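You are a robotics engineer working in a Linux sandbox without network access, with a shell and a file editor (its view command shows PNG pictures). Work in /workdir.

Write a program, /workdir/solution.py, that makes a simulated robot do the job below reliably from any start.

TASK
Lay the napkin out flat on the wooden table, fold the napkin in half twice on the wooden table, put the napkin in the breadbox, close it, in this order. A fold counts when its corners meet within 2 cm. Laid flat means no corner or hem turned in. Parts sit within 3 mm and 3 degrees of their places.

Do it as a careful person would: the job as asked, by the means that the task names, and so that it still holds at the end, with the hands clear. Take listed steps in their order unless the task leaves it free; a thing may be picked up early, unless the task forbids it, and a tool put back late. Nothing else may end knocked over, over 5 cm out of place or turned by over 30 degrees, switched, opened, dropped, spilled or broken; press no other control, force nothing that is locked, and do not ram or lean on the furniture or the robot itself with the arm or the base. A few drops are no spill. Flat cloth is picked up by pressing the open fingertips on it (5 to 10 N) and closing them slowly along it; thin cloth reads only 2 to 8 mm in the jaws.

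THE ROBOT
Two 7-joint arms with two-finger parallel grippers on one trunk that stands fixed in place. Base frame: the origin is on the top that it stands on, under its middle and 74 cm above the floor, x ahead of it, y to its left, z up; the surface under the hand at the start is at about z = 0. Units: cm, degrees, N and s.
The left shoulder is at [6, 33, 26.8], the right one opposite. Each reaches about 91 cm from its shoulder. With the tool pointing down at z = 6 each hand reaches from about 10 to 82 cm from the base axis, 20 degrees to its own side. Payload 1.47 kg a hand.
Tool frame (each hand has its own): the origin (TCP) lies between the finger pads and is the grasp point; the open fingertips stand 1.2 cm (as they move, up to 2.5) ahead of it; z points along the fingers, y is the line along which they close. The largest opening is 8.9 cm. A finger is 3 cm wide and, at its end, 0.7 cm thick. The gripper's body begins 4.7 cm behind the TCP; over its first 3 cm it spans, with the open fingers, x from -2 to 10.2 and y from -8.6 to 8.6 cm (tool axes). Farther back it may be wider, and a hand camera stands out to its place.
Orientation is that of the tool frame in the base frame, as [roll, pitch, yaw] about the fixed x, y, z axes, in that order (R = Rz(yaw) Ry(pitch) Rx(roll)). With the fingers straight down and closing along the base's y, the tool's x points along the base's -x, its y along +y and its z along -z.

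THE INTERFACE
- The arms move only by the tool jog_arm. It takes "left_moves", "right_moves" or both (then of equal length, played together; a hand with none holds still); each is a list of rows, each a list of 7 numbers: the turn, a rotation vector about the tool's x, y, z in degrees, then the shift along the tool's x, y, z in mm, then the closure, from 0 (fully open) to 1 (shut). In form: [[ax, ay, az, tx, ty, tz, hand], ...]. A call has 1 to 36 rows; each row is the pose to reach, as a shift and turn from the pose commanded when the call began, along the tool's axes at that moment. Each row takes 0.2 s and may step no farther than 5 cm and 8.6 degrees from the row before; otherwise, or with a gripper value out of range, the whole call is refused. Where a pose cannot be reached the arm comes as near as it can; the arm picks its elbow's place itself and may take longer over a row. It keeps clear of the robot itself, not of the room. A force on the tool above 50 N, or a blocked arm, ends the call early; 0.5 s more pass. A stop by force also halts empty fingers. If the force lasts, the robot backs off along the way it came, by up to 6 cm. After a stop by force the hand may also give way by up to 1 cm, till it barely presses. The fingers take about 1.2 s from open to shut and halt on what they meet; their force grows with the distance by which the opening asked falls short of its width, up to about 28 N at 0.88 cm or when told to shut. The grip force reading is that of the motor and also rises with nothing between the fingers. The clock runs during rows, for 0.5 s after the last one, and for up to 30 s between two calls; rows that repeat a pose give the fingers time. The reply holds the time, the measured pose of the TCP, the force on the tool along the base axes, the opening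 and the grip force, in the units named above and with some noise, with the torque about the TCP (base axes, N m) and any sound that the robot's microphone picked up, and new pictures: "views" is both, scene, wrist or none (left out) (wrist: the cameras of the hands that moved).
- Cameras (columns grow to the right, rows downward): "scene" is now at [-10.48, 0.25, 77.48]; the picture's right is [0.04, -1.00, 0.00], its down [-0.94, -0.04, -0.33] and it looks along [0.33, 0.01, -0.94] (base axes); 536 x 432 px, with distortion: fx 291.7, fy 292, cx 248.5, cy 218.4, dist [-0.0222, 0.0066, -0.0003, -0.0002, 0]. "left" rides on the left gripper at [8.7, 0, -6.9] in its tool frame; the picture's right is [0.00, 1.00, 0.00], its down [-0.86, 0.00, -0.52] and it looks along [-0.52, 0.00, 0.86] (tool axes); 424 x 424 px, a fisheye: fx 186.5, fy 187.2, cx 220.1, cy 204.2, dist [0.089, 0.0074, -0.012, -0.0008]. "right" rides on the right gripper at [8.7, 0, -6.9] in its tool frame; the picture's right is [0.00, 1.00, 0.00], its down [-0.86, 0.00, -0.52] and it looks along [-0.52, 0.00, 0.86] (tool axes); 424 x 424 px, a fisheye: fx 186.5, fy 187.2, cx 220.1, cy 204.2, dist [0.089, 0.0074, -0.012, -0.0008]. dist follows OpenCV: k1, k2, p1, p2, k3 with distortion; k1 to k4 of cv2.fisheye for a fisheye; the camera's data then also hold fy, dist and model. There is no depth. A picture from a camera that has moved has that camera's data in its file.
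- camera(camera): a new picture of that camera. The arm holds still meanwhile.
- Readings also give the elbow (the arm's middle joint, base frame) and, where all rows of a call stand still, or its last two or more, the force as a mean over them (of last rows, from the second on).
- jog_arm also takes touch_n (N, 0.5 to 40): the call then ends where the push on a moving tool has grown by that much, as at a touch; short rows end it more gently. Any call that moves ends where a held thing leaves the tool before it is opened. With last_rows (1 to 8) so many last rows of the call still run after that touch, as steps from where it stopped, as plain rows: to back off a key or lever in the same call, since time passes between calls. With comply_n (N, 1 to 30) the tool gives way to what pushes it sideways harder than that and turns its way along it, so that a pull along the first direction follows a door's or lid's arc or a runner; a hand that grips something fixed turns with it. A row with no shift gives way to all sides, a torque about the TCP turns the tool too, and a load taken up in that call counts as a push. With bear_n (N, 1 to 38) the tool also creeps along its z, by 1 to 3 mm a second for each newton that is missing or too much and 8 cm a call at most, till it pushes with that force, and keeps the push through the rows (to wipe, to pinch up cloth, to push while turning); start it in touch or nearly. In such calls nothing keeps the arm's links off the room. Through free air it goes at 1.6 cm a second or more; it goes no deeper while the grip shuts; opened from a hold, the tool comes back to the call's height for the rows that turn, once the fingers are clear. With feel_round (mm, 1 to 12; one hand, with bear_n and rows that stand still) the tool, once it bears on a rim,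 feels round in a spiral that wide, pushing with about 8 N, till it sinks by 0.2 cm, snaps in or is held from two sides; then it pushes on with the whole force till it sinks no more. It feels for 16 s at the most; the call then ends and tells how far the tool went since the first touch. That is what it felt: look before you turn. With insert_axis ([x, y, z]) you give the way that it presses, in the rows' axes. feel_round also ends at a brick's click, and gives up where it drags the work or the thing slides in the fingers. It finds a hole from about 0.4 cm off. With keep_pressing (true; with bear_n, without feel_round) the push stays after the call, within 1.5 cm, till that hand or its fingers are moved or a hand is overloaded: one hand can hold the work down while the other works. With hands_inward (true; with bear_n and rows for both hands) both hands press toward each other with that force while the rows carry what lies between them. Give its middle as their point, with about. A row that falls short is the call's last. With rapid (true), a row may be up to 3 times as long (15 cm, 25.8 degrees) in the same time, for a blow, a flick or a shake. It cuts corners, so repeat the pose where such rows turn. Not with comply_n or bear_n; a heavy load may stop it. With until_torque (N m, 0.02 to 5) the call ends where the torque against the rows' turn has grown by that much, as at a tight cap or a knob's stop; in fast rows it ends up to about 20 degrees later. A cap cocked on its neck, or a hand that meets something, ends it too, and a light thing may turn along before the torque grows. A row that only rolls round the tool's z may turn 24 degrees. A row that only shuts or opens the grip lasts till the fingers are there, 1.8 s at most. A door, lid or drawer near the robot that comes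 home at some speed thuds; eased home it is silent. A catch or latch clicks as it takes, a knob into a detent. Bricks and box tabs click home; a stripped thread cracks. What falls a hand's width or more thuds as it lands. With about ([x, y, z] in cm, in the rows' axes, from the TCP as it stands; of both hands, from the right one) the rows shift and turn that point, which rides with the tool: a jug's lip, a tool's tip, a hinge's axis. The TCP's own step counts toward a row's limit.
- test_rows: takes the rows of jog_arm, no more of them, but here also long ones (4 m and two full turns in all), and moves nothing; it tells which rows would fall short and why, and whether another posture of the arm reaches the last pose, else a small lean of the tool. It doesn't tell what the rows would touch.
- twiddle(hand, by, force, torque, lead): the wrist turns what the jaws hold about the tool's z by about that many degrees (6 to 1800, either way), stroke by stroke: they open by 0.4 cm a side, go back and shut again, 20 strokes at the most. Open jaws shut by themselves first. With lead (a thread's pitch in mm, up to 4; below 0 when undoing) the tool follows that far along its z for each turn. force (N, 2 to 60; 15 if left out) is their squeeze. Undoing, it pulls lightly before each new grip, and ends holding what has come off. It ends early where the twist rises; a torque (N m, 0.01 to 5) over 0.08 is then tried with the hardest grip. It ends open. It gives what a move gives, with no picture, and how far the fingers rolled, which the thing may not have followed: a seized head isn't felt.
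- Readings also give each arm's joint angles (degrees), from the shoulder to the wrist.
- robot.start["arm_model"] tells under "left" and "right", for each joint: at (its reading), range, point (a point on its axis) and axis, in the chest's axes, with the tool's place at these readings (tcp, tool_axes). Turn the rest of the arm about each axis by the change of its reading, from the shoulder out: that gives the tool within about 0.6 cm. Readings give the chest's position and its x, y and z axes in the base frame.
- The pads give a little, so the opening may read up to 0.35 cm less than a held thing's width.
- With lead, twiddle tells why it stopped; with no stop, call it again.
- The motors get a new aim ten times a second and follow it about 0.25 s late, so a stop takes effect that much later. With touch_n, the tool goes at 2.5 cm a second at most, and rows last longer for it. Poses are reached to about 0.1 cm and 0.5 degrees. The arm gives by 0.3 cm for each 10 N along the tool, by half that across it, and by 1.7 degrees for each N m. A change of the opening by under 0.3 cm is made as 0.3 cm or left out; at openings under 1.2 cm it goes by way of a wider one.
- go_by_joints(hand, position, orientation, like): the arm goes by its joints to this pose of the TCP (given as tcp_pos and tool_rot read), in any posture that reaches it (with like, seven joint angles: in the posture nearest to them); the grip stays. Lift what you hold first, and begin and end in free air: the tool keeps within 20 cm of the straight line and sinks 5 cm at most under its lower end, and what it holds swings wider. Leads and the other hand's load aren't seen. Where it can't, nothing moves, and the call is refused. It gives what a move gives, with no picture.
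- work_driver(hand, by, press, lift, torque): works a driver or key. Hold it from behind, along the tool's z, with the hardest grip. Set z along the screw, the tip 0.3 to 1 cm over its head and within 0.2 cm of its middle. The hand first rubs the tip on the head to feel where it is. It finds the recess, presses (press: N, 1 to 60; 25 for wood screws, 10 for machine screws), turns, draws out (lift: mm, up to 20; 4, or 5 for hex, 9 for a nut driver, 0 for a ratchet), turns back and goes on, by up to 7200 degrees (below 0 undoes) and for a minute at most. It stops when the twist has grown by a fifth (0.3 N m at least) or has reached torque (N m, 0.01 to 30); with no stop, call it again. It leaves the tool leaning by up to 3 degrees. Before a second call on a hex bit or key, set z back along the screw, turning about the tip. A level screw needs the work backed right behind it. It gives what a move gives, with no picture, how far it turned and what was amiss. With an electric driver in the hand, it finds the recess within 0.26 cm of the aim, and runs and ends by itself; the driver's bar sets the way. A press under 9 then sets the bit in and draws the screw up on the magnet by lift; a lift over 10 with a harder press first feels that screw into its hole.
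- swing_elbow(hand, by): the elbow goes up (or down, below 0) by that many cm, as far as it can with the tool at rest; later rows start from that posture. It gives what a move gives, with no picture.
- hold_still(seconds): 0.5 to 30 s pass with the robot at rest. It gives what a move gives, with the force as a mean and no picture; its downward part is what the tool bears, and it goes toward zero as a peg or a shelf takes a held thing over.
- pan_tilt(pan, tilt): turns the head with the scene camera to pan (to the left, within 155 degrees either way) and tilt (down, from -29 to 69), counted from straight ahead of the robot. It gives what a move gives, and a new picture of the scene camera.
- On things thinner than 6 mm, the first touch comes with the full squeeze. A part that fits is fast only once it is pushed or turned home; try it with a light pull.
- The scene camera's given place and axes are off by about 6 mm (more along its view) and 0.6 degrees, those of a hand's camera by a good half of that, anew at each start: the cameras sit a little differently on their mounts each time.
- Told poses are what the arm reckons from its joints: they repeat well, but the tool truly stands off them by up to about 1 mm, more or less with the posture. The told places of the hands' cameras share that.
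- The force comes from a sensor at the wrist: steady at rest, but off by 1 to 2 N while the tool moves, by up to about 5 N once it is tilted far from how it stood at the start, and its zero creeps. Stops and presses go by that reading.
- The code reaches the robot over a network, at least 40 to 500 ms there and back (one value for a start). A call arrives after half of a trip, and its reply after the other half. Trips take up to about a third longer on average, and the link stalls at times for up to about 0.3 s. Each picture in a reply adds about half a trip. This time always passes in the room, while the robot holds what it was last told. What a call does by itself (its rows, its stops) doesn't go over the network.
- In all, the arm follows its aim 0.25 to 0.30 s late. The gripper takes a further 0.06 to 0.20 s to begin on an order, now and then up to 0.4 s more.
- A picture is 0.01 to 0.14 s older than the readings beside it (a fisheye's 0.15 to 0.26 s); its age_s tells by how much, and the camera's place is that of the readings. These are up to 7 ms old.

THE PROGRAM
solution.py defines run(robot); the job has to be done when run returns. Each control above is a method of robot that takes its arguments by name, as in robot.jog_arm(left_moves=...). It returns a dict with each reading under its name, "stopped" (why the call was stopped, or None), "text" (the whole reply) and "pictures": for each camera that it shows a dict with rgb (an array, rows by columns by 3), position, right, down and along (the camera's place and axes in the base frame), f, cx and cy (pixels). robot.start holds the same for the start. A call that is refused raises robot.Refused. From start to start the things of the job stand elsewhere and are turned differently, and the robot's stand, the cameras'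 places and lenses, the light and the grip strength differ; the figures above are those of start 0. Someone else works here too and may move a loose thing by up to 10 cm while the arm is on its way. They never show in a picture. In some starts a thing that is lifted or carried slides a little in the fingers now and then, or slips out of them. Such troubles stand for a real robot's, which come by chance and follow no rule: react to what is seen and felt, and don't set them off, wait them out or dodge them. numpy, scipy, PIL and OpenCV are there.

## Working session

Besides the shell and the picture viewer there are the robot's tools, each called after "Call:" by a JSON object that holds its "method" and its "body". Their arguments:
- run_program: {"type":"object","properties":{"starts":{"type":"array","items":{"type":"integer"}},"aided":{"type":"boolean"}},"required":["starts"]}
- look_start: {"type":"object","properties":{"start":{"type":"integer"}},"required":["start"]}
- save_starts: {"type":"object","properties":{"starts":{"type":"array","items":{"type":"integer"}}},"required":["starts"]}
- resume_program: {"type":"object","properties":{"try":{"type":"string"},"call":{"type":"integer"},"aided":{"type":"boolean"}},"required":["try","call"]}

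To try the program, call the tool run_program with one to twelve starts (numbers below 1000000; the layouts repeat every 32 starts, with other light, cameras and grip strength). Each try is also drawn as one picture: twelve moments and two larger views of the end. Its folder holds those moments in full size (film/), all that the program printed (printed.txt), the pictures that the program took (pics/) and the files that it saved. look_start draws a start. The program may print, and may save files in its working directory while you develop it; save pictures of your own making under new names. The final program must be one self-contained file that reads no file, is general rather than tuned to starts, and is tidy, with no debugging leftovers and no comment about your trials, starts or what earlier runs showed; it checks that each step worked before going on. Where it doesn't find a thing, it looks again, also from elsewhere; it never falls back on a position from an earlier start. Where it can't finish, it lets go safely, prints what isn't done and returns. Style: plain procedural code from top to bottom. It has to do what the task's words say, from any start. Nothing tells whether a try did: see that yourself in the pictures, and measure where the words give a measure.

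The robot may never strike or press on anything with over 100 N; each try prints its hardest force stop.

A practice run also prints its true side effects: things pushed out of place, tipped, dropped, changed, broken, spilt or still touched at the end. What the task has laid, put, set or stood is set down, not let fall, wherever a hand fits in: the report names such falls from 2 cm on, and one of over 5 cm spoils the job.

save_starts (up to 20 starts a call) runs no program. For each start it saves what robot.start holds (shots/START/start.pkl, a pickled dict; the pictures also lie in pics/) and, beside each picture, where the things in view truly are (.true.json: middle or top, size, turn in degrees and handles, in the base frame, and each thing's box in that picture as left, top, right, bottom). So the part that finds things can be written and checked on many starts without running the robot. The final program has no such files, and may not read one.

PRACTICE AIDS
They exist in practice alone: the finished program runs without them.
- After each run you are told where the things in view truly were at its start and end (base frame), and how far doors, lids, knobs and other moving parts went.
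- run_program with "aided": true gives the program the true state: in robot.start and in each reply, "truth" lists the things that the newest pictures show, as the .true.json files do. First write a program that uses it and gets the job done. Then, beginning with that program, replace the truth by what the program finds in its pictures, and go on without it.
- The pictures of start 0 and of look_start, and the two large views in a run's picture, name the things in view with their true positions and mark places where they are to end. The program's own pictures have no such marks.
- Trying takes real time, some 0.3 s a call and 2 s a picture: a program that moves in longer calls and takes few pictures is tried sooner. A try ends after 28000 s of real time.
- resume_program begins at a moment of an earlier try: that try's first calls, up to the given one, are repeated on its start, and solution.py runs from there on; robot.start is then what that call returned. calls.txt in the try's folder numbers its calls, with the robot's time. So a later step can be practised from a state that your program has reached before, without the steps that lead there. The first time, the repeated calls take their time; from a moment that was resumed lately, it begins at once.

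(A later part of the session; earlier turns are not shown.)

```bash
cd /workdir/dev && cat main.py
```

```text
CLOTH, NEAR = 33.6, 23.0
TAIL, RIDGE = 1.2, 3.7
BITE = TAIL + RIDGE


SIDES = (("left", 1), ("right", -1))


class Trouble(Exception):
    pass


def at(q, z):
    return np.r_[q[:2], z, q[3:]]


def off(q, xy, dz=0.0):
    return q + np.r_[xy, dz, 0, 0, 0]


def width(h):
    return S["last"][h + "_grip_width"]


def picture(h, tag):
    pic = corrected(note(S["robot"].camera(camera=h))["pictures"][h], S["mount"][h])
    keep(pic, tag)
    return pic


def go(h, pose, grip=None):
    """Through free air to the pose; by the joints if the elbow has wandered or the turn is long."""
    joints = S["last"][h + "_joint angles"]
    if abs(joints[2]) > 40 or abs(joints[4]) > 50 or abs(twist(h, pose, pose[3]) - twist(h, S[h], S[h][3])) > 150:
        swing(h, pose)
    grips = None if grip is None else {h: grip}
    if move({h: [pose, pose]}, 4.5, 8.3, curved=True, grips=grips)["stopped"] or np.linalg.norm(S[h][:3] - pose[:3]) > 1.5:
        swing(h, pose)
        if np.linalg.norm(S[h][:3] - pose[:3]) > 1.5:
            raise Trouble(f"the {h} hand can't get to {pose[:3].round()}")
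        move({h: pose}, grips=grips)


def rise(z=14):
    """Lifts the low hands; the right one first comes out from under the left arm."""
    if S["right"][1] > 26:
        move({"right": at(off(S["right"], [3, 22 - S["right"][1]]), max(S["right"][2], 8))})
    low = {h: at(S[h], z) for h in HANDS if S[h][2] < z - 3}
    if low:
        move(low)


def park_right():
    pose = P([32, S["box"][1] - 4], 20, -45)
    if np.abs(S["right"] - pose).max() > 1.5:
        go("right", pose, 0)


def zone():
    """The free stretch of table between the box and the lid."""
    half = lambda q: SIDE / 2 * np.abs(unit(q[2])).sum()
    return S["box"][1] + half(S["box"]), S["lid"][1] - half(S["lid"])


def update_things(view):
    for name, top in (("box", RIM), ("lid", PLATE)):
        if np.linalg.norm(view["eye"][:2] - S[name][:2]) < 48:
            score, place = find_square(view, top, S[name])
            if score > 0.27:
                if np.linalg.norm(place[:2] - S[name][:2]) > 2:
                    log("   MOVED", name, S[name].round(1), place.round(1), round(score, 2))
                S[name] = place


def look(tag, xy=None, z=27, cam=0):
    rise()
    park_right()
    go("left", P([37, zone()[0] + 20] if xy is None else xy, z, cam), 0)
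    view = top_view(picture("left", tag), 0.4)
    show(tag); nap()
    return view


def survey_table():
    S["mount"] = {}
    move({"left": shifted("left", dz=0.2), "right": P([36, -16], 28, 150)}, grips={"left": 0, "right": 0})
    swing("right", P([34, -26], 24, -20))
    swing("left", P([40, 2], 30, 0))
    for h in HANDS:
        pic = snap(h, "mount")
        error, quality = mount_error(pic)
        log("mount", h, error.round(2), round(quality, 2))
        S["mount"][h] = error if quality > 0.25 else np.zeros(3)
    for y in (2, 50, 25, 65, -15):
        go("left", P([40, y], 30, 0))
        view = top_view(picture("left", "zone"), 0)
        for near in ([40, y - 16], [40, y + 6]):
            place = find_square(view, 3, find_square(view, 3, near)[1])[1]
            name = "lid" if find_knob(view, place, 7)[0] > 0.3 else "box"
            score, place = find_square(view, PLATE if name == "lid" else RIM, place)
            log("  square", name, round(score, 2), place.round(1))
            if score > 0.35 and name not in S:
                S[name] = place
        if "edge" not in S and "box" in S and far_edge(view, S["box"][1] + 17, S["box"][1] + 42):
            S["edge"] = far_edge(view, S["box"][1] + 17, S["box"][1] + 42) - 0.8
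        if cloth_mask(view).any():
            S["seen"] = outline(cloth_mask(view)).mean(0)
        if all(k in S for k in ("box", "lid", "edge")):
            log("  table", S["box"], S["lid"], S["edge"]); lid_truth()
            return True
    return False


def over(xy):
    """Where the left hand best looks down on a place from."""
    out = np.asarray(xy) - BASE["left"]
    if xy[1] > 42 and xy[0] < 28:
        return BASE["left"] + unit(min(angle(out), 85) - 5) * max(31, np.linalg.norm(out)), 22, min(angle(out), 85) + 65
    return np.array([np.clip(xy[0], 36, 45), max(xy[1], -20)]), 27, 0


def find_napkin(tag):
    """The rim of the napkin, from a view that shows as much of it as can be had."""
    best = None
    for place in (S.pop("seen", None), None, np.array([12.0, 58.0]), np.array([34.0, -10.0]), np.array([40.0, 55.0])):
        for _ in range(2):
            view = look(tag, *(() if place is None else over(place)))
            update_things(view)
            mask = cloth_mask(view)
            if mask.sum() * RES**2 < 25:
                break
            rim = survey(view, mask)
            if best is None or rim["seen"].mean() > best["seen"].mean():
                best = rim
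            if rim["seen"].mean() > 0.93:
                return rim
            place = (rim["rim"].min(0) + rim["rim"].max(0)) / 2
        if best is not None:
            return best
    raise Trouble("the napkin is not in sight")


def surface(xy):
    """Height of what lies under a fingertip here, or None where a finger can't press."""
    for name, inner, top in (("box", SIDE / 2 - 3, 0.6), ("lid", SIDE / 2 + 1, PLATE)):
        d = np.abs(np.array([unit(S[name][2]), unit(S[name][2] + 90)]) @ (xy - S[name][:2])).max()
        if d < inner:
            return None if name == "lid" and d < 5 else top
        if name == "box" and d < SIDE / 2 + 2:
            return None
    return None if xy[0] > S["edge"] + 0.3 else 0.0


def can_pinch(h, tip, out):
    xy = tip - BITE * unit(out)
    heights = [surface(xy), surface(tip - unit(out) * TAIL)]
    clear = np.linalg.norm(xy) > 14 and (np.linalg.norm(xy - BASE["right"]) > 20 if h == "left" else xy[1] < 27)
    return None not in heights and heights[0] == heights[1] and 19.5 < np.linalg.norm(xy - BASE[h]) < 73 and clear


def hold(h, xy, z, cam):
    """Like air, within the wrist's range; a hand leans away from its own base when close to it, the right one also from the left arm."""
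    roll = twist(h, S[h], S[h][3]) + wrap(twist(h, xy, cam) - twist(h, S[h], S[h][3]))
    out = xy - BASE[h]
    pose = air(h, xy, z, angle(out) + np.clip(roll, -166, 166))
    pose[4:] += unit(angle(out)) * 2.4 * max(0, NEAR - np.hypot(np.linalg.norm(out), z - 3))
    if h == "right" and xy[0] < 36:
        pose[5] = min(pose[5], -np.clip(xy[1] - 26, 0, 10))
    return pose


def reach_down(spots, opening):
    """Brings each hand just over its spot, given with its camera's bearing; it leans only so that both fingertips stay level."""
    poses, close = {}, len(spots) == 2 and np.linalg.norm(spots["left"][0] - spots["right"][0]) < 16
    for h, (xy, cam) in spots.items():
        out = xy - BASE[h]
        lean = air(h, xy, 3, cam)[4:] + out / np.linalg.norm(out) * 2.4 * max(0, NEAR - np.linalg.norm(out))
        share = lean @ unit(cam) / (np.linalg.norm(lean) + 1e-9)
        poses[h] = P(xy, (surface(xy) or 0) + 3.2, cam, unit(cam) * (np.linalg.norm(lean) * share / max(share**2, 0.4) + 8 * (close and h == "left")))
    if len(spots) == 2 or "left" in spots:
        rise(11)
    for h in HANDS:
        if h in poses:
            go(h, at(poses[h], 11), closure(opening))
    move({h: at(q, 7.5) for h, q in poses.items()})
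    move(poses, 1.0, touch_n=10)
    if any(np.linalg.norm(S[h][:3] - q[:3]) > 1.2 for h, q in poses.items()):
        show("short", *poses)
        raise Trouble("a hand could not get down to the napkin")


def pinch(tips, ridge=RIDGE, tail=TAIL, force=7):
    """tips: for each hand, a tip of the cloth, the bearing in which it points, and the bearing of the hand's camera. The outer finger presses on the tip and draws it to the inner one."""
    reach_down({h: (xy - unit(out) * (tail + ridge / 2), cam) for h, (xy, out, cam) in tips.items()}, ridge)
    widths = [ridge] * 4 + list(np.linspace(ridge, 0, 7)[1:]) + [0]
    play({h: [off(S[h], -unit(tips[h][1]) * (ridge - w) * 0.45) + [0, 0, 0, 0.3 * (i % 2), 0, 0] for i, w in enumerate(widths)] for h in tips},
         grips={h: [closure(w) for w in widths] for h in tips}, bear_n=force)
    show("pinch", *tips)
    S["out"].update({h: tips[h][1] - S[h][3] for h in tips})
    if any(width(h) < 0.1 for h in tips):
        raise Trouble("a pinch came up empty")


def outward(h):
    """The bearing of the tip that this hand holds."""
    return S[h][3] + S["out"][h]


def peek(tag, hands=HANDS):
    if S.get("peek"):
        for h in hands:
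            picture(h, tag + h[0])
        t = nap()
        if t:
            k = np.array(t["own_corners"])
            for h in hands:
                d = np.linalg.norm(k - (S[h][:3] + 2.5 * rotation(S[h])[:, 2]), axis=1)
                log("     tail", tag, h, "corner", d.argmin(), np.sort(d)[:2].round(1), "width", width(h))


def carry(goals, step=4.0, **kw):
    r = move(goals, step, **kw)
    if (r["stopped"] and "touch_n" not in kw) or any(width(h) < 0.05 for h in goals):
        show("lost", *goals)
        raise Trouble("the napkin was lost or a hand was stopped")


def let_go(hands, opening=3.0):
    play({h: [S[h]] for h in hands}, grips={h: closure(opening) for h in hands})


def unpinch(hands, opening=RIDGE + 1.2, force=4):
    """The pinch in reverse: presses the fingertips down and draws the ridge flat."""
    play({h: [S[h]] * 5 for h in hands}, bear_n=force)
    show("pressed", *hands)
    widths = [0] + list(np.linspace(0, opening, 9)[1:]) + [opening]
    play({h: [off(S[h], unit(outward(h)) * w * 0.47) for w in widths] for h in hands}, grips={h: [closure(w) for w in widths] for h in hands}, bear_n=force)
    show("unpinched", *hands)
    move({h: shifted(h, dz=5) for h in hands}, step=2.5)
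    peek("r", hands)


def stroke(outs):
    """Pins the cloth with one finger and strokes it flat with the other."""
    widths = [0.4] * 5 + list(np.linspace(0.4, 6.4, 8)[1:]) + [6.4]
    play({h: [off(S[h], unit(outs[h]) * (w - 0.4) * 0.5) for w in widths] for h in outs}, grips={h: [closure(w) for w in widths] for h in outs}, bear_n=3)
    move({h: shifted(h, dz=5) for h in outs}, step=2.5)
    if S.get("peek"):
        picture("right", "s"); picture("left", "s"); nap()


def smooth(outs):
    """Lets go of the corners and strokes them flat."""
    let_go(outs)
    q = {h: S[h].copy() for h in outs}
    for h in outs:
        q[h][4:] -= unit(outs[h]) * (q[h][4:] @ unit(outs[h]) + S.get("tip", 0))
    move({h: shifted(h, dz=3) for h in outs}, step=2.5)
    if S.get("peek"):
        picture("right", "r"); picture("left", "r"); nap()
    move({h: [off(q[h], -unit(outs[h]) * 2.5, 2.5), off(q[h], -unit(outs[h]) * 2.5, 0.2)] for h in outs}, step=1.5, grips={h: closure(0.4) for h in outs})
    stroke(outs)


def recover():
    """Sets down whatever is still held and opens the hands."""
    held = [h for h in HANDS if S["grip"][h] > 0.97 and width(h) > 0.1]
    if any(S[h][2] > 7 for h in held):
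        if len(held) == 2:
            let_go(["right"])
            held = ["left"]
        h, middle = held[0], np.array([38, zone()[0] + 14])
        other = "left" if h == "right" else "right"
        let_go([other])
        move({other: shifted(other, dy=6 if h == "right" else -6, dz=max(0, 14 - S[other][2]))})
        go(other, P([40, zone()[0] + 50] if h == "right" else [32, S["box"][1] - 4], 24, 0))
        move({h: [air(h, middle, max(S[h][2], 36), S[h][3]), air(h, middle + [4, 10], 5, S[h][3])]}, curved=True)
    let_go(HANDS)


def cam_for(h, tip, out):
    """The camera's bearing for a pinch: the one that keeps it ahead of the hands in the carry, if the wrist allows."""
    cam = out - 90 * dict(SIDES)[h]
    return cam if abs(twist(h, tip, cam)) < 150 else cam + 180


def lift(z):
    """The left hand's way up with what it holds, clear of its own shoulder."""
    q = S["left"]
    out = q[:2] - BASE["left"]
    return [at(q, q[2] + 10), air("left", BASE["left"] + unit(angle(out)) * np.clip(np.linalg.norm(out), 34, 45), z, q[3])]


def drape(tip, out):
    """Hangs the napkin from one point and draws it in over the table's far edge, so that its lowest corner comes to lie free."""
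    h, y0 = "left", zone()[0]
    pinch({h: (tip, out, cam_for(h, tip, out))}, ridge=4.6)
    start, end = np.array([S["edge"] + 4, y0 + 38]), np.array([S["edge"] - 35, y0 + 5.5])
    carry({h: lift(48) + [air(h, start, 46, 10)]}, 4.5, curved=True)
    carry({h: [air(h, start + (end - start) * t, z, 10 - 50 * t) for t, z in ((0, 28), (0.25, 17), (0.6, 9), (1, 4.5))]}, 4)
    let_go([h])
    S["used"] = [tip, end]


def trail(turn):
    """Hangs the napkin from the corner that the left hand holds and trails it out toward the far edge, the hand turned by so much."""
    h, way = "left", unit(52)
    end = np.array([S["edge"] - 7, max(39, zone()[0] + 39)])
    cam = 52 - 90 + turn
    carry({h: lift(40) + [air(h, end - 38 * way, 48, cam), air(h, end - 46 * way, 47, cam)]}, 4, curved=True)
    carry({h: [air(h, end - back * way, z, cam) for back, z in ((45, 44), (40, 41), (24, 27), (6, 9), (0, 4.2))]}, 3.5)


def side_corner(sv, apex):
    """A corner on the rim from which a hem runs toward the held corner: its tip, the bearing for its pinch and the side to which the hem faces."""
    o, n, best = sv["rim"], len(sv["rim"]), (0, None)
    for t in tips(sv, 35):
        i, far = t["i"], np.linalg.norm(t["at"] - apex)
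        for way, run, other in ((1, *t["runs"]), (-1, *t["runs"][::-1])):
            along = angle(o[(i + 35 * way) % n] - o[(i + 5 * way) % n])
            out = along + 180 + way * S["slant"]
            tip = t["at"] + 0.5 * unit(t["out"])
            score = min(run, 18) / 18 + min(other, 4) / 8 + min(t["bend"], 80) / 160 - 0.12 * max(0, abs(far - 29.5) - 1.5) - abs(wrap(along - angle(apex - t["at"]))) / 80
            if 20 < far < 34 and run > 4:
                log("   side?", t["at"].round(1), "far", round(far, 1), "runs", round(run), round(other), "bend", round(t["bend"]), "score", round(score, 2), can_pinch("right", tip, out))
                if score > best[0] and can_pinch("right", tip, out):
                    best = (score, (tip, out, way))
    return best


def open_from(tip, out):
    """Keeps hold of one corner, trails the napkin until the next corner shows, takes that too and spreads the napkin."""
    pinch({"left": (tip, out, cam_for("left", tip, out))}); peek("p", ["left"])
    for turn, least in ((0, 1.3), (70, 1.2), (-70, 1.0), (130, 0.6)):
        park_right()
        trail(turn); peek("t", ["left"])
        apex = S["left"][:2]
        go("right", air("right", apex - [15, 25], 22, 20), 0)
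        view = top_view(picture("right", "kite"), 0.4); nap()
        score, found = side_corner(survey(view, cloth_mask(view)), apex) if cloth_mask(view).any() else (0, None)
        if score > least:
            tip, out, side = found
            pinch({"right": (tip, out, cam_for("right", tip, out))}); peek("p", ["right"])
            spread(side, {"left": 45, "right": 90 - S["slant"]}, np.clip(span()[2], 23.5, 25))
< truncated lines 347-396 >
... 45 * side)
        s, d = (rim - guess) @ t, (rim - guess) @ n
        near = (s > 2.5) & (s < span) & (np.abs(d) < np.minimum(s - 0.5, 3.5))
        if near.sum() < 10:
            return None
        normals.append(n)
        levels.append(guess @ n + np.median(d[near]))
    return np.linalg.solve(normals, levels)


def rectangle(rim):
    """The corners of a roughly oblong rim by their bearings, its yaw, its four sides, and how far each corner's tip falls short."""
    if len(rim) < 100:
        raise Trouble("the napkin is not in sight")
    box = cv2.boxPoints(cv2.minAreaRect(rim.astype(np.float32))).astype(float)
    yaw = wrap(angle(box[1] - box[0]), 90)
    corners, short = {}, {}
    for out in (45, 135, -135, -45):
        c = box[np.argmax(box @ unit(out + yaw))]
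        for _ in range(2):
            better = corner_near(rim, c, out + yaw, 9)
            c = c if better is None else better
        corners[out], short[out] = c, c @ unit(out + yaw) - (rim @ unit(out + yaw)).max()
    c = np.array(list(corners.values()))
    sides = np.linalg.norm(c - np.roll(c, -1, 0), axis=1)
    area = cv2.contourArea(rim.astype(np.float32))
    dent = max(cv2.pointPolygonTest(c.astype(np.float32), tuple(map(float, p)), True) for p in rim[::3])
    log("   rect", {k: v.round(1).tolist() for k, v in corners.items()}, "yaw", round(yaw), "sides", sides.round(1), "short", np.round(list(short.values()), 1), "area", round(area), "dent", round(dent, 1))
    return {"corners": corners, "yaw": yaw, "sides": sides, "short": short, "area": area, "dent": dent}


def lies_open(r):
    return r["sides"].min() > CLOTH - 0.9 and r["area"] > 0.975 * CLOTH**2


def lies_well(r):
    """Whether the hands can get at it for the first fold."""
    return abs(r["yaw"]) < 20 and all(can_pinch(h, r["corners"][45 * s], 45 * s + r["yaw"]) for h, s in SIDES)


def best_hem(sv):
    """The best whole hem on the rim that the two hands can take: their tips with the bearings for the pinches, and the side to which it faces."""
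    o, n = sv["rim"], len(sv["rim"])
    ends = tips(sv, 35)
    best = (0, None)
    for a in ends:
        for b in ends:
            i, j = a["i"], b["i"]
            run = np.arange(i, i + (j - i) % n) % n
            length, chord = 0.2 * len(run), np.linalg.norm(o[j] - o[i])
            if not 28 < length < 38 or chord < max(0.88 * length, 28) or chord > 35.5:
                continue
            share = sv["hem"][run[10:-10]].mean()
            score, grips = share - 0.05 * abs(chord - 33), []
            for t, way in ((a, 1), (b, -1)):
                along = angle(o[(t["i"] + 40 * way) % n] - o[(t["i"] + 8 * way) % n])
                diagonal = along + 180 + way * 45
                tip = corner_near(o, t["at"] + 0.5 * unit(diagonal), diagonal)
                short = 2.0 if tip is None else (tip - t["at"]) @ unit(diagonal)
                tip = t["at"] + 0.5 * unit(diagonal) if abs(short - 0.5) > 0.6 else tip
                score += min(t["runs"][way > 0], 8) / 60 - 0.1 * max(0, short - 0.8)
                grips.append((tip, along + 180 + way * (90 - S["skew"])))
            log("   hem?", o[i].round(1), o[j].round(1), round(chord, 1), round(share, 2), round(score, 2))
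            for (right, left), side in ((grips, 1), (grips[::-1], -1)):
                line = angle(left[0] - right[0])
                cost = 0.0007 * abs(line - 90) + 0.1 * (side == S.get("side"))
                if share > 0.65 and -20 < line < 160 and can_pinch("right", *right) and can_pinch("left", *left) and score - cost > best[0]:
                    best = (score - cost, ({"right": right, "left": left}, side))
    return best[1]


def best_tip(sv):
    """The place to hang the napkin from, its bearing and whether it is a free corner."""
    o = sv["rim"]
    centre = o.mean(0)
    options = [(t["at"] + 0.5 * unit(t["out"]), t["out"], min(t["bend"], 90) / 10 + np.minimum(t["runs"], 7).sum(), min(t["runs"]) > 3.5 and t["bend"] > 55) for t in tips(sv, 40)]
    options += [(o[i], sv["heading"][i] - 90, -10, False) for i in range(0, len(o), 10)]
    options += [(p + unit(out) * BITE, out, -30, False) for p in (centre + o[::20]) / 2 for out in (0, 90)]
    merit = lambda t: t[2] + 0.5 * np.linalg.norm(t[0] - centre) - 2 * max(0, 26 - np.linalg.norm(t[0] - BITE * unit(t[1]) - BASE["left"])) - 12 * sum(np.linalg.norm(t[0] - q) < 8 for q in S["used"])
    options = [t for t in options if can_pinch("left", t[0], t[1])]
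    if not options:
        raise Trouble("no part of the napkin can be reached")
    tip, out, _, free = max(options, key=merit)
    return tip, out, free


def press_out(r, curled):
    """Strokes pleated corners of the open napkin flat."""
    picks = {"right": next((c for c in (-135, -45) if c in curled), None), "left": next((c for c in (45, 135) if c in curled), None)}
    outs = {h: c + r["yaw"] for h, c in picks.items() if c is not None}
    spots = {h: r["corners"][picks[h]] - unit(outs[h]) * (r["short"][picks[h]] + 3.6) for h in outs}
    reach_down({h: (spots[h], cam_for(h, spots[h], outs[h])) for h in outs}, 0.4)
    stroke(outs)


def lay_flat():
    """Works the napkin open until it lies flat, and gives its rectangle."""
    last, before = None, 0
    while S["rounds"] > 0:
        S["rounds"] -= 1
        try:
            sv = find_napkin("u%02d" % (ROUNDS - S["rounds"]))
            r = rectangle(sv["rim"])
            curled = [out for out, short in r["short"].items() if short > 1.15]
            if lies_open(r) and lies_well(r) and not curled and r["dent"] < 1.2:
                return r
            hem = best_hem(sv) if r["area"] > 600 else None
            tip, out, free = best_tip(sv)
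            cramped = zone()[1] < middle()[1] + 20
            if cramped and last:
                push_lid_aside()
            if lies_open(r) and lies_well(r) and curled and last != "press":
                log("-> press", curled)
                last = "press"
                press_out(r, curled)
            elif hem and (last != "spread" or r["area"] > min(before + 60, 1000)):
                log("-> spread", hem)
                last, before, S["side"] = "spread", r["area"], hem[1]
                pinch({h: (*grip, cam_for(h, *grip)) for h, grip in hem[0].items()}); peek("p")
                spread(hem[1], dict.fromkeys(HANDS, S["skew"]))
            elif last == "drape" or (free and (last or not cramped)):
                log("-> open from", tip.round(1), round(out), free)
                last, S["used"] = "open", [tip]
                open_from(tip, out)
            else:
                log("-> drape", tip.round(1), round(out))
                last, S["used"] = "drape", [tip]
                drape(tip, out)
        except Trouble as e:
            log("   TROUBLE:", e)
            recover()
    raise Trouble("the napkin would not lie flat")


def find_again(tag, targets, outs):
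    """The corners near these places, as the hands' cameras see them now."""
    found = {}
    for h in HANDS:
        view = top_view(picture(h, tag + "m"), 0.3)
        rim = outline(cloth_mask(view))
        if len(rim):
            rim = rim[sample(cv2.erode(view["ok"].astype(np.uint8), disc(0.4)), rim) > 0.5]
        found[h] = corner_near(rim, targets[h], outs[h], 6.5)
        for _ in range(2):
            found[h] = None if found[h] is None else corner_near(rim, found[h], outs[h], 6.5)
        log("   target", h, targets[h].round(1), None if found[h] is None else found[h].round(1))
    moved = [found[h] - targets[h] for h in HANDS if found[h] is not None]
    nap()
    return {h: targets[h] + (np.mean(moved, 0) if moved else 0) if found[h] is None else found[h] for h in HANDS}


def take_side(r, way, skew, inward=0.0, **kw):
    """Pinches the two corners on the side that faces this way, each askew by so much."""
    side = -1 if way == 180 else 1
    tips = {}
    for h, s in SIDES:
        corner, out = wrap(way + 45 * s * side), way + s * side * skew + r["yaw"]
        tip = r["corners"][corner] - unit(corner + r["yaw"]) * max(0, r["short"][corner] - 0.6) - s * inward * unit(r["yaw"] + 90)
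        tips[h] = (tip, out, out - 90 * s if skew > 40 else out + 90 * s * side)
    pinch(tips, **kw)


def fold(tag, way, hem, inset=BITE - 0.2):
    """Hangs the napkin from the side that the hands hold, lays its lower half down backwards from the place hem, and brings the upper half forward onto it."""
    (mid, line, gap), ahead = span(), unit(way)
    cams = {h: S[h][3] for h in HANDS}
    outs = {h: outward(h) + wrap(way + 90 - line) for h in HANDS}
    stage = lambda xy, z, to: abreast(xy, z, to, gap - 0.2, {h: cams[h] + wrap(to - line) for h in HANDS})
    lay = lambda back, z: stage(hem - back * ahead, z, way + 90)
    behind = unit(line + 90)
    carry(together(stage(mid + 2 * behind, 10, line), stage(mid + 8 * behind, 26, line), stage((mid + hem) / 2 + 4 * behind, 36, (line + way + 90) / 2), lay(-4, 36), lay(-4, 36), lay(-4, 36)), 2.5)
    show("hang", *HANDS); peek(tag + "h")
    carry(together(*[lay(*p) for p in ((-3.5, 34), (-1.5, 32), (2, 30.3), (8, 28), (15, 21.3), (21.5, 14.5), (21.5, 14.5))]), 2)
    show("back", *HANDS)
    corners = {h: way + 45 * s for h, s in SIDES}
    targets = find_again(tag, {h: hem + unit(way + 90) * (s * gap / 2 + inset * unit(outs[h] - way)[1]) for h, s in SIDES}, corners)

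    def end(back, z):
        p = {h: targets[h] - unit(outs[h]) * inset for h in HANDS}
        to = angle(p["left"] - p["right"])
        return stage((p["left"] + p["right"]) / 2 + unit(to + 90) * back, z, to)

    carry(together(end(12, 15), end(5, 9), end(5, 9)), 2)
    targets = find_again(tag, targets, corners)
    carry(together(end(1, 5.2), end(0, 3.6), end(0, 3.6)), 2)
    show("down", *HANDS); peek(tag + "d")


def folded(tag, xy, z):
    return rectangle(outline(cloth_mask(look(tag, xy, z))))


def fold_once(r):
    take_side(r, 0, S["skew"]); peek("Ap")
    hem = np.array([S["edge"] - 20.5, zone()[0] + 6])
    fold("A", -90, hem)
    unpinch(HANDS)
    return folded("Aend", hem + [3, 8], 22)


def fold_again(r):
    take_side(r, 0, S["skew2"], 0.5); peek("Bp")
    hem = np.array([S["edge"] - 5.5, zone()[0] + 16])
    fold("B", 0, hem)
    unpinch(HANDS)
    return folded("Bend", hem - [12, 0], 18)


def stow(r, bite=4.8, skew=28):
    outs = take_side(r, 180, skew, bite)
    picture("right", "Cp"); picture("left", "Cp"); nap()
    (mid, line, gap), box, turn = span(), S["box"][:2], S["box"][2]
    cams = {h: S[h][3] for h in HANDS}
    turned = {h: cams[h] + turn - r["yaw"] for h in HANDS}
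    stage = lambda s, z: abreast(box + s * unit(turn), z, 90 + turn, gap, turned)
    carry(together(abreast(mid + [1, 0], 8, line, gap, cams), abreast(mid + [7, 0], 18, line, gap, cams), abreast(mid + [9, -3], 24, line, gap, cams), stage(8.5, 24)), 2.2)
    picture("right", "Ch"); picture("left", "Ch"); nap()
    carry(together(*[stage(s, z) for s, z in ((9, 19), (7, 15.8), (3, 13), (-2.5, 7), (-5, 4.4))]), 2.0)
    show("down", *HANDS)
    picture("right", "Cd"); picture("left", "Cd"); nap()
    smooth({h: outs[h] + turn for h in HANDS})
    move({h: shifted(h, dz=8) for h in HANDS}, 2.5)
    go("right", P([36, box[1] - 28], 24, -45), 0)
    go("left", P(box - [4, 0], 19, 0), 0)
    pic = picture("left", "stowed"); nap()
    return rectangle(outline(cloth_mask(top_view(pic, 1.0))))


def measure(name, z):
    """The top of the box or lid as fit_square gives it, seen from straight above."""
    for _ in range(3):
        spot = S[name][:2] - [4, 0]
        go("left", P(spot, z + 14, 0), 0)
        pic = picture("left", name)
        score, place = find_square(top_view(pic, 0), z, S[name])
        fit = fit_square(pic, place[:2], place[2], z) if score > 0.25 else None
        log("   measure", name, round(score, 2), place.round(1), None if fit is None else fit.round(2)); lid_truth()
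        if score > 0.25:
            S[name] = place if fit is None else fit[:3]
        if fit is not None and np.linalg.norm(fit[:2] - [4, 0] - spot) < 2.5:
            return fit
    raise Trouble(f"the {name} can't be made out")


def take_lid():
    """Grips the lid's knob, and gives the height of the lid's underside."""
    fit = measure("lid", S.get("lid z", PLATE))
    pose = P(fit[:2] - KNOB * np.radians(fit[4:]) / 2, fit[3] + KNOB - 0.2, fit[2])
    move({"left": at(pose, pose[2] + 4.5)}, grips={"left": closure(6.5)})
    if move({"left": pose}, 1.0, touch_n=5)["stopped"]:
        raise Trouble("the hand met something over the lid")
    play({"left": [S["left"]] * 2}, grips={"left": 1})
    show("knob", "left")
    if not 2.6 < width("left") < 3.7:
        raise Trouble("the knob was missed")
    return fit[3] - PLATE


def push_lid_aside():
    """Slides the lid to the left, to make room for the napkin."""
    rise()
    park_right()
    take_lid()
    shift = np.array([0, middle()[1] + 22 - zone()[1]])
    move({"left": off(S["left"], shift)}, 2.5)
    let_go(["left"], 6.5)
    S["lid"][:2] += shift
    rise()


def close_box():
    box = measure("box", RIM)
    take_lid()
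    h, low = "left", S["left"][2]
    above = P(box[:2], low + RIM + 0.8, box[2])
    beside = off(at(above, low + 0.8), [0, SIDE + 2.5])
    carry({h: [at(S[h], low + 0.8), beside, at(beside, above[2]), above, above]}, 3)
    for _ in range(3):
        fit = fit_square(picture(h, "held"), S[h][:2], S[h][3], S[h][2] - low + PLATE)
        log("   held", None if fit is None else fit.round(2), S[h].round(2)); lid_truth()
        if fit is None:
            break
        miss = box[:3] - fit[:3]
        if np.linalg.norm(miss[:2]) < 0.06 and abs(miss[2]) < 0.4:
            break
        goal = S[h] + [miss[0], miss[1], 0, miss[2], 0, 0]
        carry({h: [goal, goal]})
    move({h: at(S[h], low + RIM - 1.2)}, 0.3, touch_n=3)
    show("touch", h); picture(h, "touch"); lid_truth()
    q = S[h]
    play({h: [q + [0.2 * unit(a)[0], 0.2 * unit(a)[1], 0, 0.6 * unit(2 * a)[1], 0, 0] for a in range(0, 720, 45)] + [q]}, bear_n=4)
    show("wiggled", h); picture(h, "touch"); lid_truth()
    let_go([h], 6.5)
    move({h: shifted(h, dz=6)})
    S["lid"] = box[:3].copy()
    lid = measure("lid", RIM + 0.6)
    log("   seat", (lid - box).round(2))


ROUNDS = 10


def run(robot):
    begin(robot)
    k = int(abs(robot.start["left_tcp_pos"][0] * 100 + robot.start["right_tcp_pos"][1] * 100))
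    S.update(rounds=7, used=[], peek=True, out={}, skew=(45, 62)[k % 2], slant=(25, 40)[k // 2 % 2], skew2=(15, 30)[k // 4 % 2])
    log("variant", S["skew"], S["slant"], S["skew2"])
    if not survey_table():
        print("not found")
        return
    try:
        r = fold_once(lay_flat())
        k = np.array(S["truth"]["napkin"]["own_corners"])
        if np.sort(np.linalg.norm(k[:, None] - k, axis=2).ravel())[7] < 3:
            r = fold_again(r)
    except Trouble as e:
        log("   TROUBLE:", e)
        recover()
        look("last")
```

```bash
cd /workdir/dev && cat vis.py vbox.py
```

```text
RES = 0.2
X0, X1, Y0, Y1 = -24.0, 72.0, -50.0, 100.0
GX, GY = np.meshgrid(np.arange(X1, X0, -RES), np.arange(Y1, Y0, -RES), indexing="ij")


def project(pic, pts):
    d = np.asarray(pts, float) - pic["position"]
    x, y, z = d @ pic["right"], d @ pic["down"], d @ pic["along"]
    k = pic["dist"]
    if pic["model"] == "fisheye":
        r = np.hypot(x, y) + 1e-9
        th = np.arctan2(r, z)
        s = th * (1 + k[0] * th**2 + k[1] * th**4 + k[2] * th**6 + k[3] * th**8) / r
        a, b, ok = x * s, y * s, th < 1.06
    else:
        zz = np.maximum(z, 1e-3)
        x, y = x / zz, y / zz
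        r2 = np.minimum(x * x + y * y, 4.0)
        s = 1 + k[0] * r2 + k[1] * r2**2 + k[4] * r2**3
        a = x * s + 2 * k[2] * x * y + k[3] * (r2 + 2 * x * x)
        b = y * s + k[2] * (r2 + 2 * y * y) + 2 * k[3] * x * y
        ok = z > 1
    u, v = pic["f"] * a + pic["cx"], pic["fy"] * b + pic["cy"]
    h, w = pic["rgb"].shape[:2]
    return u, v, ok & (u > 1) & (u < w - 2) & (v > 1) & (v < h - 2)


def to_xy(cols_rows):
    p = np.asarray(cols_rows, float)
    return np.stack([X1 - p[..., 1] * RES, Y1 - p[..., 0] * RES], -1)


def to_px(xy):
    p = np.asarray(xy, float)
    return np.stack([(Y1 - p[..., 1]) / RES, (X1 - p[..., 0]) / RES], -1)


def sample(img, xy):
    p = to_px(xy).astype(np.float32)
    q = p.reshape(-1, 1, 2) if p.ndim != 3 else p
    return cv2.remap(img.astype(np.float32), q[..., 0], q[..., 1], cv2.INTER_LINEAR).reshape(p.shape[:-1])


def disc(cm):
    n = 2 * int(round(cm / RES)) + 1
    return cv2.getStructuringElement(cv2.MORPH_ELLIPSE, (n, n))


def own_hand(pic):
    """Pixels of a hand camera that show its own fingers or housing."""
    g = cv2.GaussianBlur(pic["rgb"].max(2).astype(np.float32), (0, 0), 0.8)
    hide = np.zeros(g.shape, np.uint8)
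    if pic["model"] == "fisheye":
        hide[215:] = g[215:] < 0.36 * np.percentile(g[40:300, 100:330], 70)
        hide = cv2.dilate(cv2.morphologyEx(hide, cv2.MORPH_OPEN, np.ones((5, 5), np.uint8)), np.ones((5, 5), np.uint8))
        hide[322:] = 1
    return hide


def top_view(pic, z=0.15):
    u, v, ok = project(pic, np.stack([GX, GY, np.full_like(GX, z)], -1))
    u, v = u.astype(np.float32), v.astype(np.float32)
    ok &= cv2.remap(own_hand(pic), u, v, cv2.INTER_NEAREST) == 0
    src = pic["rgb"].astype(np.float32)
    rgb = cv2.GaussianBlur(cv2.remap(cv2.GaussianBlur(src, (0, 0), 0.5), u, v, cv2.INTER_LINEAR), (0, 0), 0.7)
    log = np.log(rgb + 2)
    red, yellow = log[..., 0] - log[..., 1], log[..., 1] - log[..., 2]
    on = ok & (GX > -10) & (GX < 52) & (GY > -45) & (GY < 80)
    bright = on & (log[..., 1] > np.percentile(log[..., 1][on], 30))
    wood = bright & (yellow > np.percentile(yellow[bright], 80) - 0.1)
    wood &= red < np.percentile(red[wood], 30) + 0.06
    return {"rgb": rgb, "ok": ok, "red": red - np.median(red[wood]), "yellow": yellow - np.median(yellow[wood]), "light": log[..., 1] - np.median(log[..., 1][wood]), "eye": np.array(pic["position"])}


def cloth_mask(view):
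    checks = (view["ok"] & (view["red"] > 0.36) & (view["yellow"] < -0.1 + 0.15 * view["red"])).astype(np.uint8)
    checks = cv2.morphologyEx(checks, cv2.MORPH_OPEN, np.ones((2, 2), np.uint8))
    if checks.sum() < 30:
        return np.zeros_like(checks)
    near = cv2.dilate(checks, disc(3.0)) > 0
    inner = (cv2.dilate(checks, disc(1.0)) > 0) & (cv2.erode(near.astype(np.uint8), disc(3.0)) > 0) | (checks > 0)
    cloth = np.median(view["yellow"][inner])
    wood = (view["ok"] & ~near & (view["yellow"] > cloth + 0.06) & (view["red"] < 0.09)).astype(np.float32)
    level = (cloth + (cv2.GaussianBlur(view["yellow"] * wood, (0, 0), 12)) / (cv2.GaussianBlur(wood, (0, 0), 12) + 1e-3)) / 2
    mask = (view["ok"] & near & ((view["yellow"] < level) & (GX < S.get("edge", X1) - 0.4) | (checks > 0))).astype(np.uint8)
    mask = cv2.morphologyEx(cv2.morphologyEx(mask, cv2.MORPH_CLOSE, disc(0.4)), cv2.MORPH_OPEN, np.ones((3, 3), np.uint8))
    n, labels = cv2.connectedComponents(mask)
    best = np.argmax(np.bincount(labels[checks > 0], minlength=n)[1:]) + 1
    rim = max(cv2.findContours((labels == best).astype(np.uint8), cv2.RETR_EXTERNAL, cv2.CHAIN_APPROX_NONE)[0], key=len)
    return cv2.drawContours(np.zeros_like(mask), [rim], 0, 1, -1)


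def outline(mask):
    """The mask's rim as points 0.2 cm apart, counterclockwise seen from above."""
    rims = cv2.findContours(mask, cv2.RETR_EXTERNAL, cv2.CHAIN_APPROX_NONE)[0]
    if not rims:
        return np.zeros((0, 2))
    p = to_xy(max(rims, key=len)[:, 0])
    if np.sum(p[:, 0] * np.roll(p[:, 1], -1) - p[:, 1] * np.roll(p[:, 0], -1)) < 0:
        p = p[::-1]
    p = (p + np.roll(p, 1, 0) + np.roll(p, -1, 0)) / 3
    p = np.vstack([p, p[:1]])
    s = np.r_[0, np.cumsum(np.linalg.norm(np.diff(p, axis=0), axis=1))]
    t = np.arange(0, s[-1], 0.2)
    return np.stack([np.interp(t, s, p[:, 0]), np.interp(t, s, p[:, 1])], -1)


CHECK = 2.8


def weave(view, mask, centres, spread=1.5):
    """Direction (modulo 90 degrees) and strength of the check pattern round each centre."""
    off = np.stack(np.meshgrid(*[np.arange(-3.2, 3.3, 0.4)] * 2), -1).reshape(-1, 2)
    pts = centres[:, None] + off
    w = sample(cv2.erode(mask, disc(0.2)), pts) * np.exp(-(off**2).sum(1) / (2 * spread**2))
    val = np.minimum(sample(view["red"], pts), 0.7)
    total = w.sum(1, keepdims=True) + 1e-6
    val = (val - (val * w).sum(1, keepdims=True) / total) * w / total
    turns = np.arange(0, 180, 3.0)
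    amp = np.abs(val @ np.exp(2j * np.pi / CHECK * off @ unit(turns)))
    both = np.sqrt(amp[:, :30] * amp[:, 30:]) + (amp[:, :30] + amp[:, 30:]) / 2
    return turns[both.argmax(1)], both.max(1)


def survey(view, mask):
    """The rim with, for each point, its heading, its bend, and whether it runs along the weave as a hem does."""
    o = outline(mask)
    ahead, behind = np.roll(o, -6, 0) - o, o - np.roll(o, 6, 0)
    heading = np.degrees(np.arctan2(*(ahead + behind).T[::-1]))
    ahead, behind = np.roll(o, -12, 0) - np.roll(o, -2, 0), np.roll(o, 2, 0) - np.roll(o, 12, 0)
    bend = wrap(np.degrees(np.arctan2(*ahead.T[::-1]) - np.arctan2(*behind.T[::-1])))
    grain, strength = weave(view, mask, o + 1.3 * unit(heading + 90).T)
    seen = sample(cv2.erode(view["ok"].astype(np.uint8), disc(0.6)), o) > 0.5
    skew = wrap(heading - grain, 90)
    return {"rim": o, "heading": heading, "bend": bend, "skew": skew, "strength": strength, "seen": seen, "hem": seen & (np.abs(skew) < 17) & (strength > 0.06)}


def hem_from(sv, i, way):
    """Index of the farthest rim point up to which a hem runs from the corner i."""
    n = len(sv["rim"])
    end, misses = i, 0
    for k in range(6, min(190, n // 2)):
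        j = (i + way * k) % n
        if sv["hem"][j]:
            end, misses = j, max(0, misses - 1)
        else:
            misses += 1
        if misses > 11 or (k > 12 and abs(sv["bend"][j]) > 50):
            break
    return end


def tips(sv, least=50):
    """Convex points of the rim, each with the two hems that leave it."""
    b, o = sv["bend"], sv["rim"]
    found = []
    for i in np.flatnonzero((b > least) & sv["seen"]):
        if b[i] < np.roll(b, 10 - i)[:21].max():
            continue
        ends = [hem_from(sv, i, way) for way in (1, -1)]
        found.append({"i": i, "at": o[i], "bend": b[i], "ends": ends, "runs": [float(np.linalg.norm(o[j] - o[i])) for j in ends],
                      "out": angle(o[i] - (o[(i + 12) % len(o)] + o[i - 12]) / 2)})
    return found


SIDE, RIM, PLATE, KNOB = 24.0, 5.0, 1.2, 3.0


def brown_mask(view):
    cloth = cv2.dilate(cloth_mask(view), disc(0.4)) > 0
    brown = view["ok"] & ~cloth & (view["red"] > 0.035) & (view["red"] - 0.2 * view["light"] > 0.13) & (view["light"] < -0.1)
    return brown.astype(np.float32), view["ok"] & ~cloth


def find_square(view, top, near):
    """Best place of a brown square block of this height, as (score, [x, y, yaw]); the view is one of the table's plane."""
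    tone = 4 * np.clip(view["red"], 0, 0.3) - 0.5 * np.clip(view["light"], -1.6, 0.3)
    tone[view["yellow"] + view["red"] < -0.2] = 0
    tone[~brown_mask(view)[1]] = np.nan
    eye = view["eye"]
    along = np.linspace(-11, 11, 12)

    def score(centres, yaw):
        total = 0
        for k in range(4):
            n, t = unit(yaw + 90 * k), unit(yaw + 90 * k + 90)
            p = centres[:, None] + n * SIDE / 2 + along[:, None] * t
            z = np.where((eye[:2] - centres) @ n > SIDE / 2, 0, top)[:, None, None]
            p = eye[:2] + (p - eye[:2]) * eye[2] / (eye[2] - z)
            total = total + np.nan_to_num(np.clip(sample(tone, p - 0.7 * n) - sample(tone, p + 0.7 * n), -0.3, 0.6), nan=0.1).mean(1) / 4
        return total

    best = (0.0, np.r_[near[:2], 0.0])
    for reach, step, turns in ((12, 1.0, np.arange(-45, 45, 5.0)), (1, 0.2, np.arange(-4, 4.1, 1))):
        grid = best[1][:2] + np.stack(np.meshgrid(*[np.arange(-reach, reach + 0.01, step)] * 2), -1).reshape(-1, 2)
        for yaw in best[1][2] + turns:
            s = score(grid, yaw)
            if s.max() > best[0]:
                best = (float(s.max()), np.r_[grid[s.argmax()], wrap(yaw, 90)])
    return best


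def find_knob(view, near=None, reach=14):
    """The grey spot with brown wood all round it, as (score, place)."""
    def ring(img, inner, outer):
        kernel = disc(outer).astype(np.float32)
        if inner:
            m = int(round((outer - inner) / RES))
            kernel[m:-m, m:-m] -= disc(inner)
        return cv2.filter2D(img.astype(np.float32), -1, kernel / kernel.sum())
    brown, seen = brown_mask(view)
    grey = np.where(view["ok"], np.clip(-(view["red"] + 0.5 * view["yellow"]) * 5 + 0.2, 0, 1), 0)
    around = ring(brown, 2.6, 6.0) / (ring(view["ok"], 2.6, 6.0) + 0.05)
    score = ring(grey, 0, 1.6) * np.clip((around - 0.45) / 0.3, 0, 1)
    if near is not None:
        score = score * (np.hypot(GX - near[0], GY - near[1]) < reach)
    i = np.unravel_index(score.argmax(), score.shape)
    w = grey * (np.hypot(GX - GX[i], GY - GY[i]) < 2.4) + 1e-12
    return float(score[i]), np.array([(GX * w).sum(), (GY * w).sum()]) / w.sum()


def far_edge(view, y0, y1):
    """Where the table ends between these two y, or None."""
    cols = (GY[0] > y0) & (GY[0] < y1)
    bare = view["ok"] & (cloth_mask(view) == 0)
    step = 0
    for level in (view["light"], 2 * view["yellow"]):
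        level = np.where(bare, level, np.nan)[:, cols]
        step = step + np.nan_to_num(np.minimum(np.abs(np.roll(level, -4, 0) - np.roll(level, 4, 0)), 0.6)).mean(1) * (GX[:, 0] > 40)
    w = np.maximum(step - 0.6 * step.max(), 0) * (np.abs(GX[:, 0] - GX[step.argmax(), 0]) < 2)
    return float(w @ GX[:, 0] / w.sum()) if step.max() > 0.15 else None


def fit_square(pic, centre, yaw, z):
    """Fits a square's top to its edges in the picture: x, y, yaw, height and the slopes along x and y, or None."""
    logs = np.log(cv2.GaussianBlur(pic["rgb"].astype(np.float32), (0, 0), 0.7) + 2)
    tone = 3 * (logs[..., 0] - logs[..., 1]) - logs[..., 1]
    tone[cv2.dilate(own_hand(pic), np.ones((3, 3), np.uint8)) > 0] = np.nan
    eye = np.array(pic["position"])
    fit = np.array([*centre, yaw, z, 0.0, 0.0])
    for reach in (2.4, 1.2, 0.8, 0.8):
        d = np.linspace(-reach, reach, 49)
        rows, gaps, sides = [], [], []
        for k in range(4):
            n, t = unit(fit[2] + 90 * k), unit(fit[2] + 90 * k + 90)
            for s in np.linspace(-10.5, 10.5, 22):
                p = n * (SIDE / 2 + d[:, None, None]) + t * (s + np.linspace(-0.4, 0.4, 5)[:, None])
                u, v, ok = project(pic, np.dstack([p + fit[:2], fit[3] + p @ np.radians(fit[4:])]))
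                line = np.where(ok, cv2.remap(tone, u.astype(np.float32), v.astype(np.float32), cv2.INTER_LINEAR), np.nan).mean(1)
                lo, hi = np.flatnonzero(np.r_[True, np.isnan(line[:24])])[-1], 24 + np.flatnonzero(np.r_[np.isnan(line[24:]), True])[0]
                if lo > 19 or hi < 30:
                    continue
                rise = line[lo:hi] - line[hi - 3:hi].mean()
                inside = np.flatnonzero(rise > 0.45)
                if len(inside) < 3 or inside[-1] > len(rise) - 5:
                    continue
                j = inside[-1] + np.argmax(rise[inside[-1]:] < 0.3)
                edge = np.interp(0.3, rise[[j, j - 1]], d[lo:hi][[j, j - 1]])
                p = n * SIDE / 2 + t * s
                lever = n @ (p + fit[:2] - eye[:2]) / (eye[2] - fit[3])
                weight = 1 / (1 + max(lever, 0.5) ** 2)
                rows.append(weight * np.array([*n, -np.radians(s), lever, *(lever * np.radians(p))]))
                gaps.append(weight * edge)
                sides.append(k)
        if np.sum(np.bincount(sides, minlength=4) >= 5) < 3:
            return None
        rows, gaps, w = np.array(rows), np.array(gaps), np.ones(len(gaps))
        prior = np.diag([0, 0, 0, 0.05, 0.015, 0.015]) * (reach / 0.8) ** 2
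        for _ in range(6):
            step = np.linalg.lstsq(np.vstack([rows * w[:, None], prior]), np.r_[gaps * w, prior @ (np.r_[fit[:3], z, 0, 0] - fit)], rcond=None)[0]
            miss = np.abs(gaps - rows @ step)
            w = 1 / np.sqrt(1 + (miss / (2 * np.median(miss) + 0.005)) ** 2)
        fit = fit + step
    return fit if np.median(miss) < 0.05 else None


def mount_error(pic):
    """How far a hand camera truly sits from its told place (right, down, along), from the outlines of its own open fingertips."""
    edges = [((x, 4.44, 1.2), (0, -0.7, 0.7)) for x in np.linspace(-1.1, 1.0, 8)]
    edges += [((1.5, y, 1.2), (0.7, 0, 0.7)) for y in np.linspace(4.65, 4.95, 8)]
    edges += [((1.5, 5.14, z), (0.4, 0.9, 0)) for z in np.linspace(0.2, 0.9, 8)]
    at, out = (np.vstack([a, a * [1, -1, 1]]) for a in np.array(edges).transpose(1, 0, 2))
    tool = np.array([[0, 1, 0], [-0.856, 0, -0.517], [-0.517, 0, 0.856]])
    lens = {**pic, "position": np.zeros(3), "right": np.eye(3)[0], "down": np.eye(3)[1], "along": np.eye(3)[2]}
    grey = np.minimum(pic["rgb"].max(2), np.percentile(pic["rgb"].max(2)[230:270, 180:260], 30)).astype(np.float32)
    best = np.zeros(3)
    for reach, gap, blur in ((1.4, 0.2, 1.5), (0.3, 0.1, 1.0), (0.08, 0.1, 1.0)):
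        img = cv2.GaussianBlur(grey, (0, 0), blur)
        grid = best + np.stack(np.meshgrid(*[np.linspace(-reach, reach, 15)] * 3), -1).reshape(-1, 3)
        score = 0
        for side in (1, -1):
            u, v, _ = project(lens, (at + side * gap * out - [8.7, 0, -6.9]) @ tool.T - grid[:, None])
            score = score + side * cv2.remap(img, u.astype(np.float32), v.astype(np.float32), cv2.INTER_LINEAR).mean(1)
        best = grid[score.argmax()]
    return best - MOUNT_BIAS, score.max() / grey.max()


MOUNT_BIAS = np.array([0.02, -0.19, 0.42])


def corrected(pic, error):
    return {**pic, "position": np.array(pic["position"]) + error @ np.array([pic["right"], pic["down"], pic["along"]])}
```

```bash
cd /workdir/dev && sed -n 340,400p main.py
```

```text
        go("right", air("right", apex - [15, 25], 22, 20), 0)
        view = top_view(picture("right", "kite"), 0.4); nap()
        score, found = side_corner(survey(view, cloth_mask(view)), apex) if cloth_mask(view).any() else (0, None)
        if score > least:
            tip, out, side = found
            pinch({"right": (tip, out, cam_for("right", tip, out))}); peek("p", ["right"])
            spread(side, {"left": 45, "right": 90 - S["slant"]}, np.clip(span()[2], 23.5, 25))
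            return
    let_go(["left"])


def abreast(mid, z, line, gap, cams):
    """Both hands on a line of this bearing from the right one to the left one."""
    return {h: hold(h, mid + side * unit(line) * gap / 2, z, cams[h]) + np.r_[0, 0, 0, 0, unit(cams[h]) * 9 * (gap < 16 and h == "left")] for h, side in (("left", 1), ("right", -1))}


def together(*stages):
    return {h: [s[h] for s in stages] for h in HANDS}


def span():
    """The middle between the hands, the bearing from the right one to the left one, and their distance."""
    d = S["left"][:2] - S["right"][:2]
    return S["right"][:2] + d / 2, angle(d), np.linalg.norm(d)


def middle():
    """Where the napkin is laid out: along the far edge, with all its corners in reach."""
    return np.array([S["edge"] - 17.8, max(zone()[0] + 20, min(33, 33 - 1.6 * (S["edge"] - 54.3)))])


def spread(side, skews, gap=None):
    """Hangs the napkin from the hem that the hands hold and lays it out: toward the far edge (side 1) or from over it (side -1). skews: the bearings of the held tips from the hem's outer side."""
    mid, line, now = span()
    gap, centre = gap or now, middle()
    inset = {h: BITE * unit(skews[h])[0] for h in HANDS}
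    square = 90 + side * np.degrees((inset["left"] - inset["right"]) / gap)
    turns = {h: wrap(90 - 90 * side + side * s * skews[h] - outward(h)) for h, s in SIDES}
    cams = {h: S[h][3] for h in HANDS}
    stage = lambda xy, z, t, slack=0.4: abreast(np.array(xy), z, line + (square - line) * t, now + (gap - now) * t - slack, {h: cams[h] + turns[h] * t for h in HANDS})
    end = centre + [side * (CLOTH - inset["left"] - inset["right"]) / 2, 0]
    hang = np.array([max(20.5, end[0] - 33) if side > 0 else S["edge"] + 3, centre[1]])
    first = mid + 10 * side * unit(line + 90)
    first[0] = np.clip(first[0], 28, 46)
    carry(together(stage(mid, 7, 0), stage(first, 23, 0.5), stage((first + hang) / 2, 35, 1), stage(hang, 36, 1), stage(hang, 36, 1)), 3)
    show("hang", *HANDS); peek("h")
    path = ((0, 34.5), (0.08, 32.5), (0.22, 29.5), (0.53, 20), (0.84, 9)) if side > 0 else ((0, 25), (0.22, 17), (0.7, 8))
    carry(together(*[stage(hang + (end - hang) * t, z, 1) for t, z in path], stage(end - [side * 1.3, 0], 5, 1, 0.2), stage(end, 3.4, 1, 0), stage(end, 3.4, 1, 0)), 3)
    show("down", *HANDS); peek("d")
    unpinch(HANDS)


def corner_near(rim, guess, out, span=7.0):
    """Where the two edges that leave a corner meet, or None if they aren't seen."""
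    normals, levels = [], []
    for side in (1, -1):
        t, n = unit(out + 180 + 45 * side), unit(out - 45 * side)
        s, d = (rim - guess) @ t, (rim - guess) @ n
        near = (s > 2.5) & (s < span) & (np.abs(d) < np.minimum(s - 0.5, 3.5))
        if near.sum() < 10:
            return None
```

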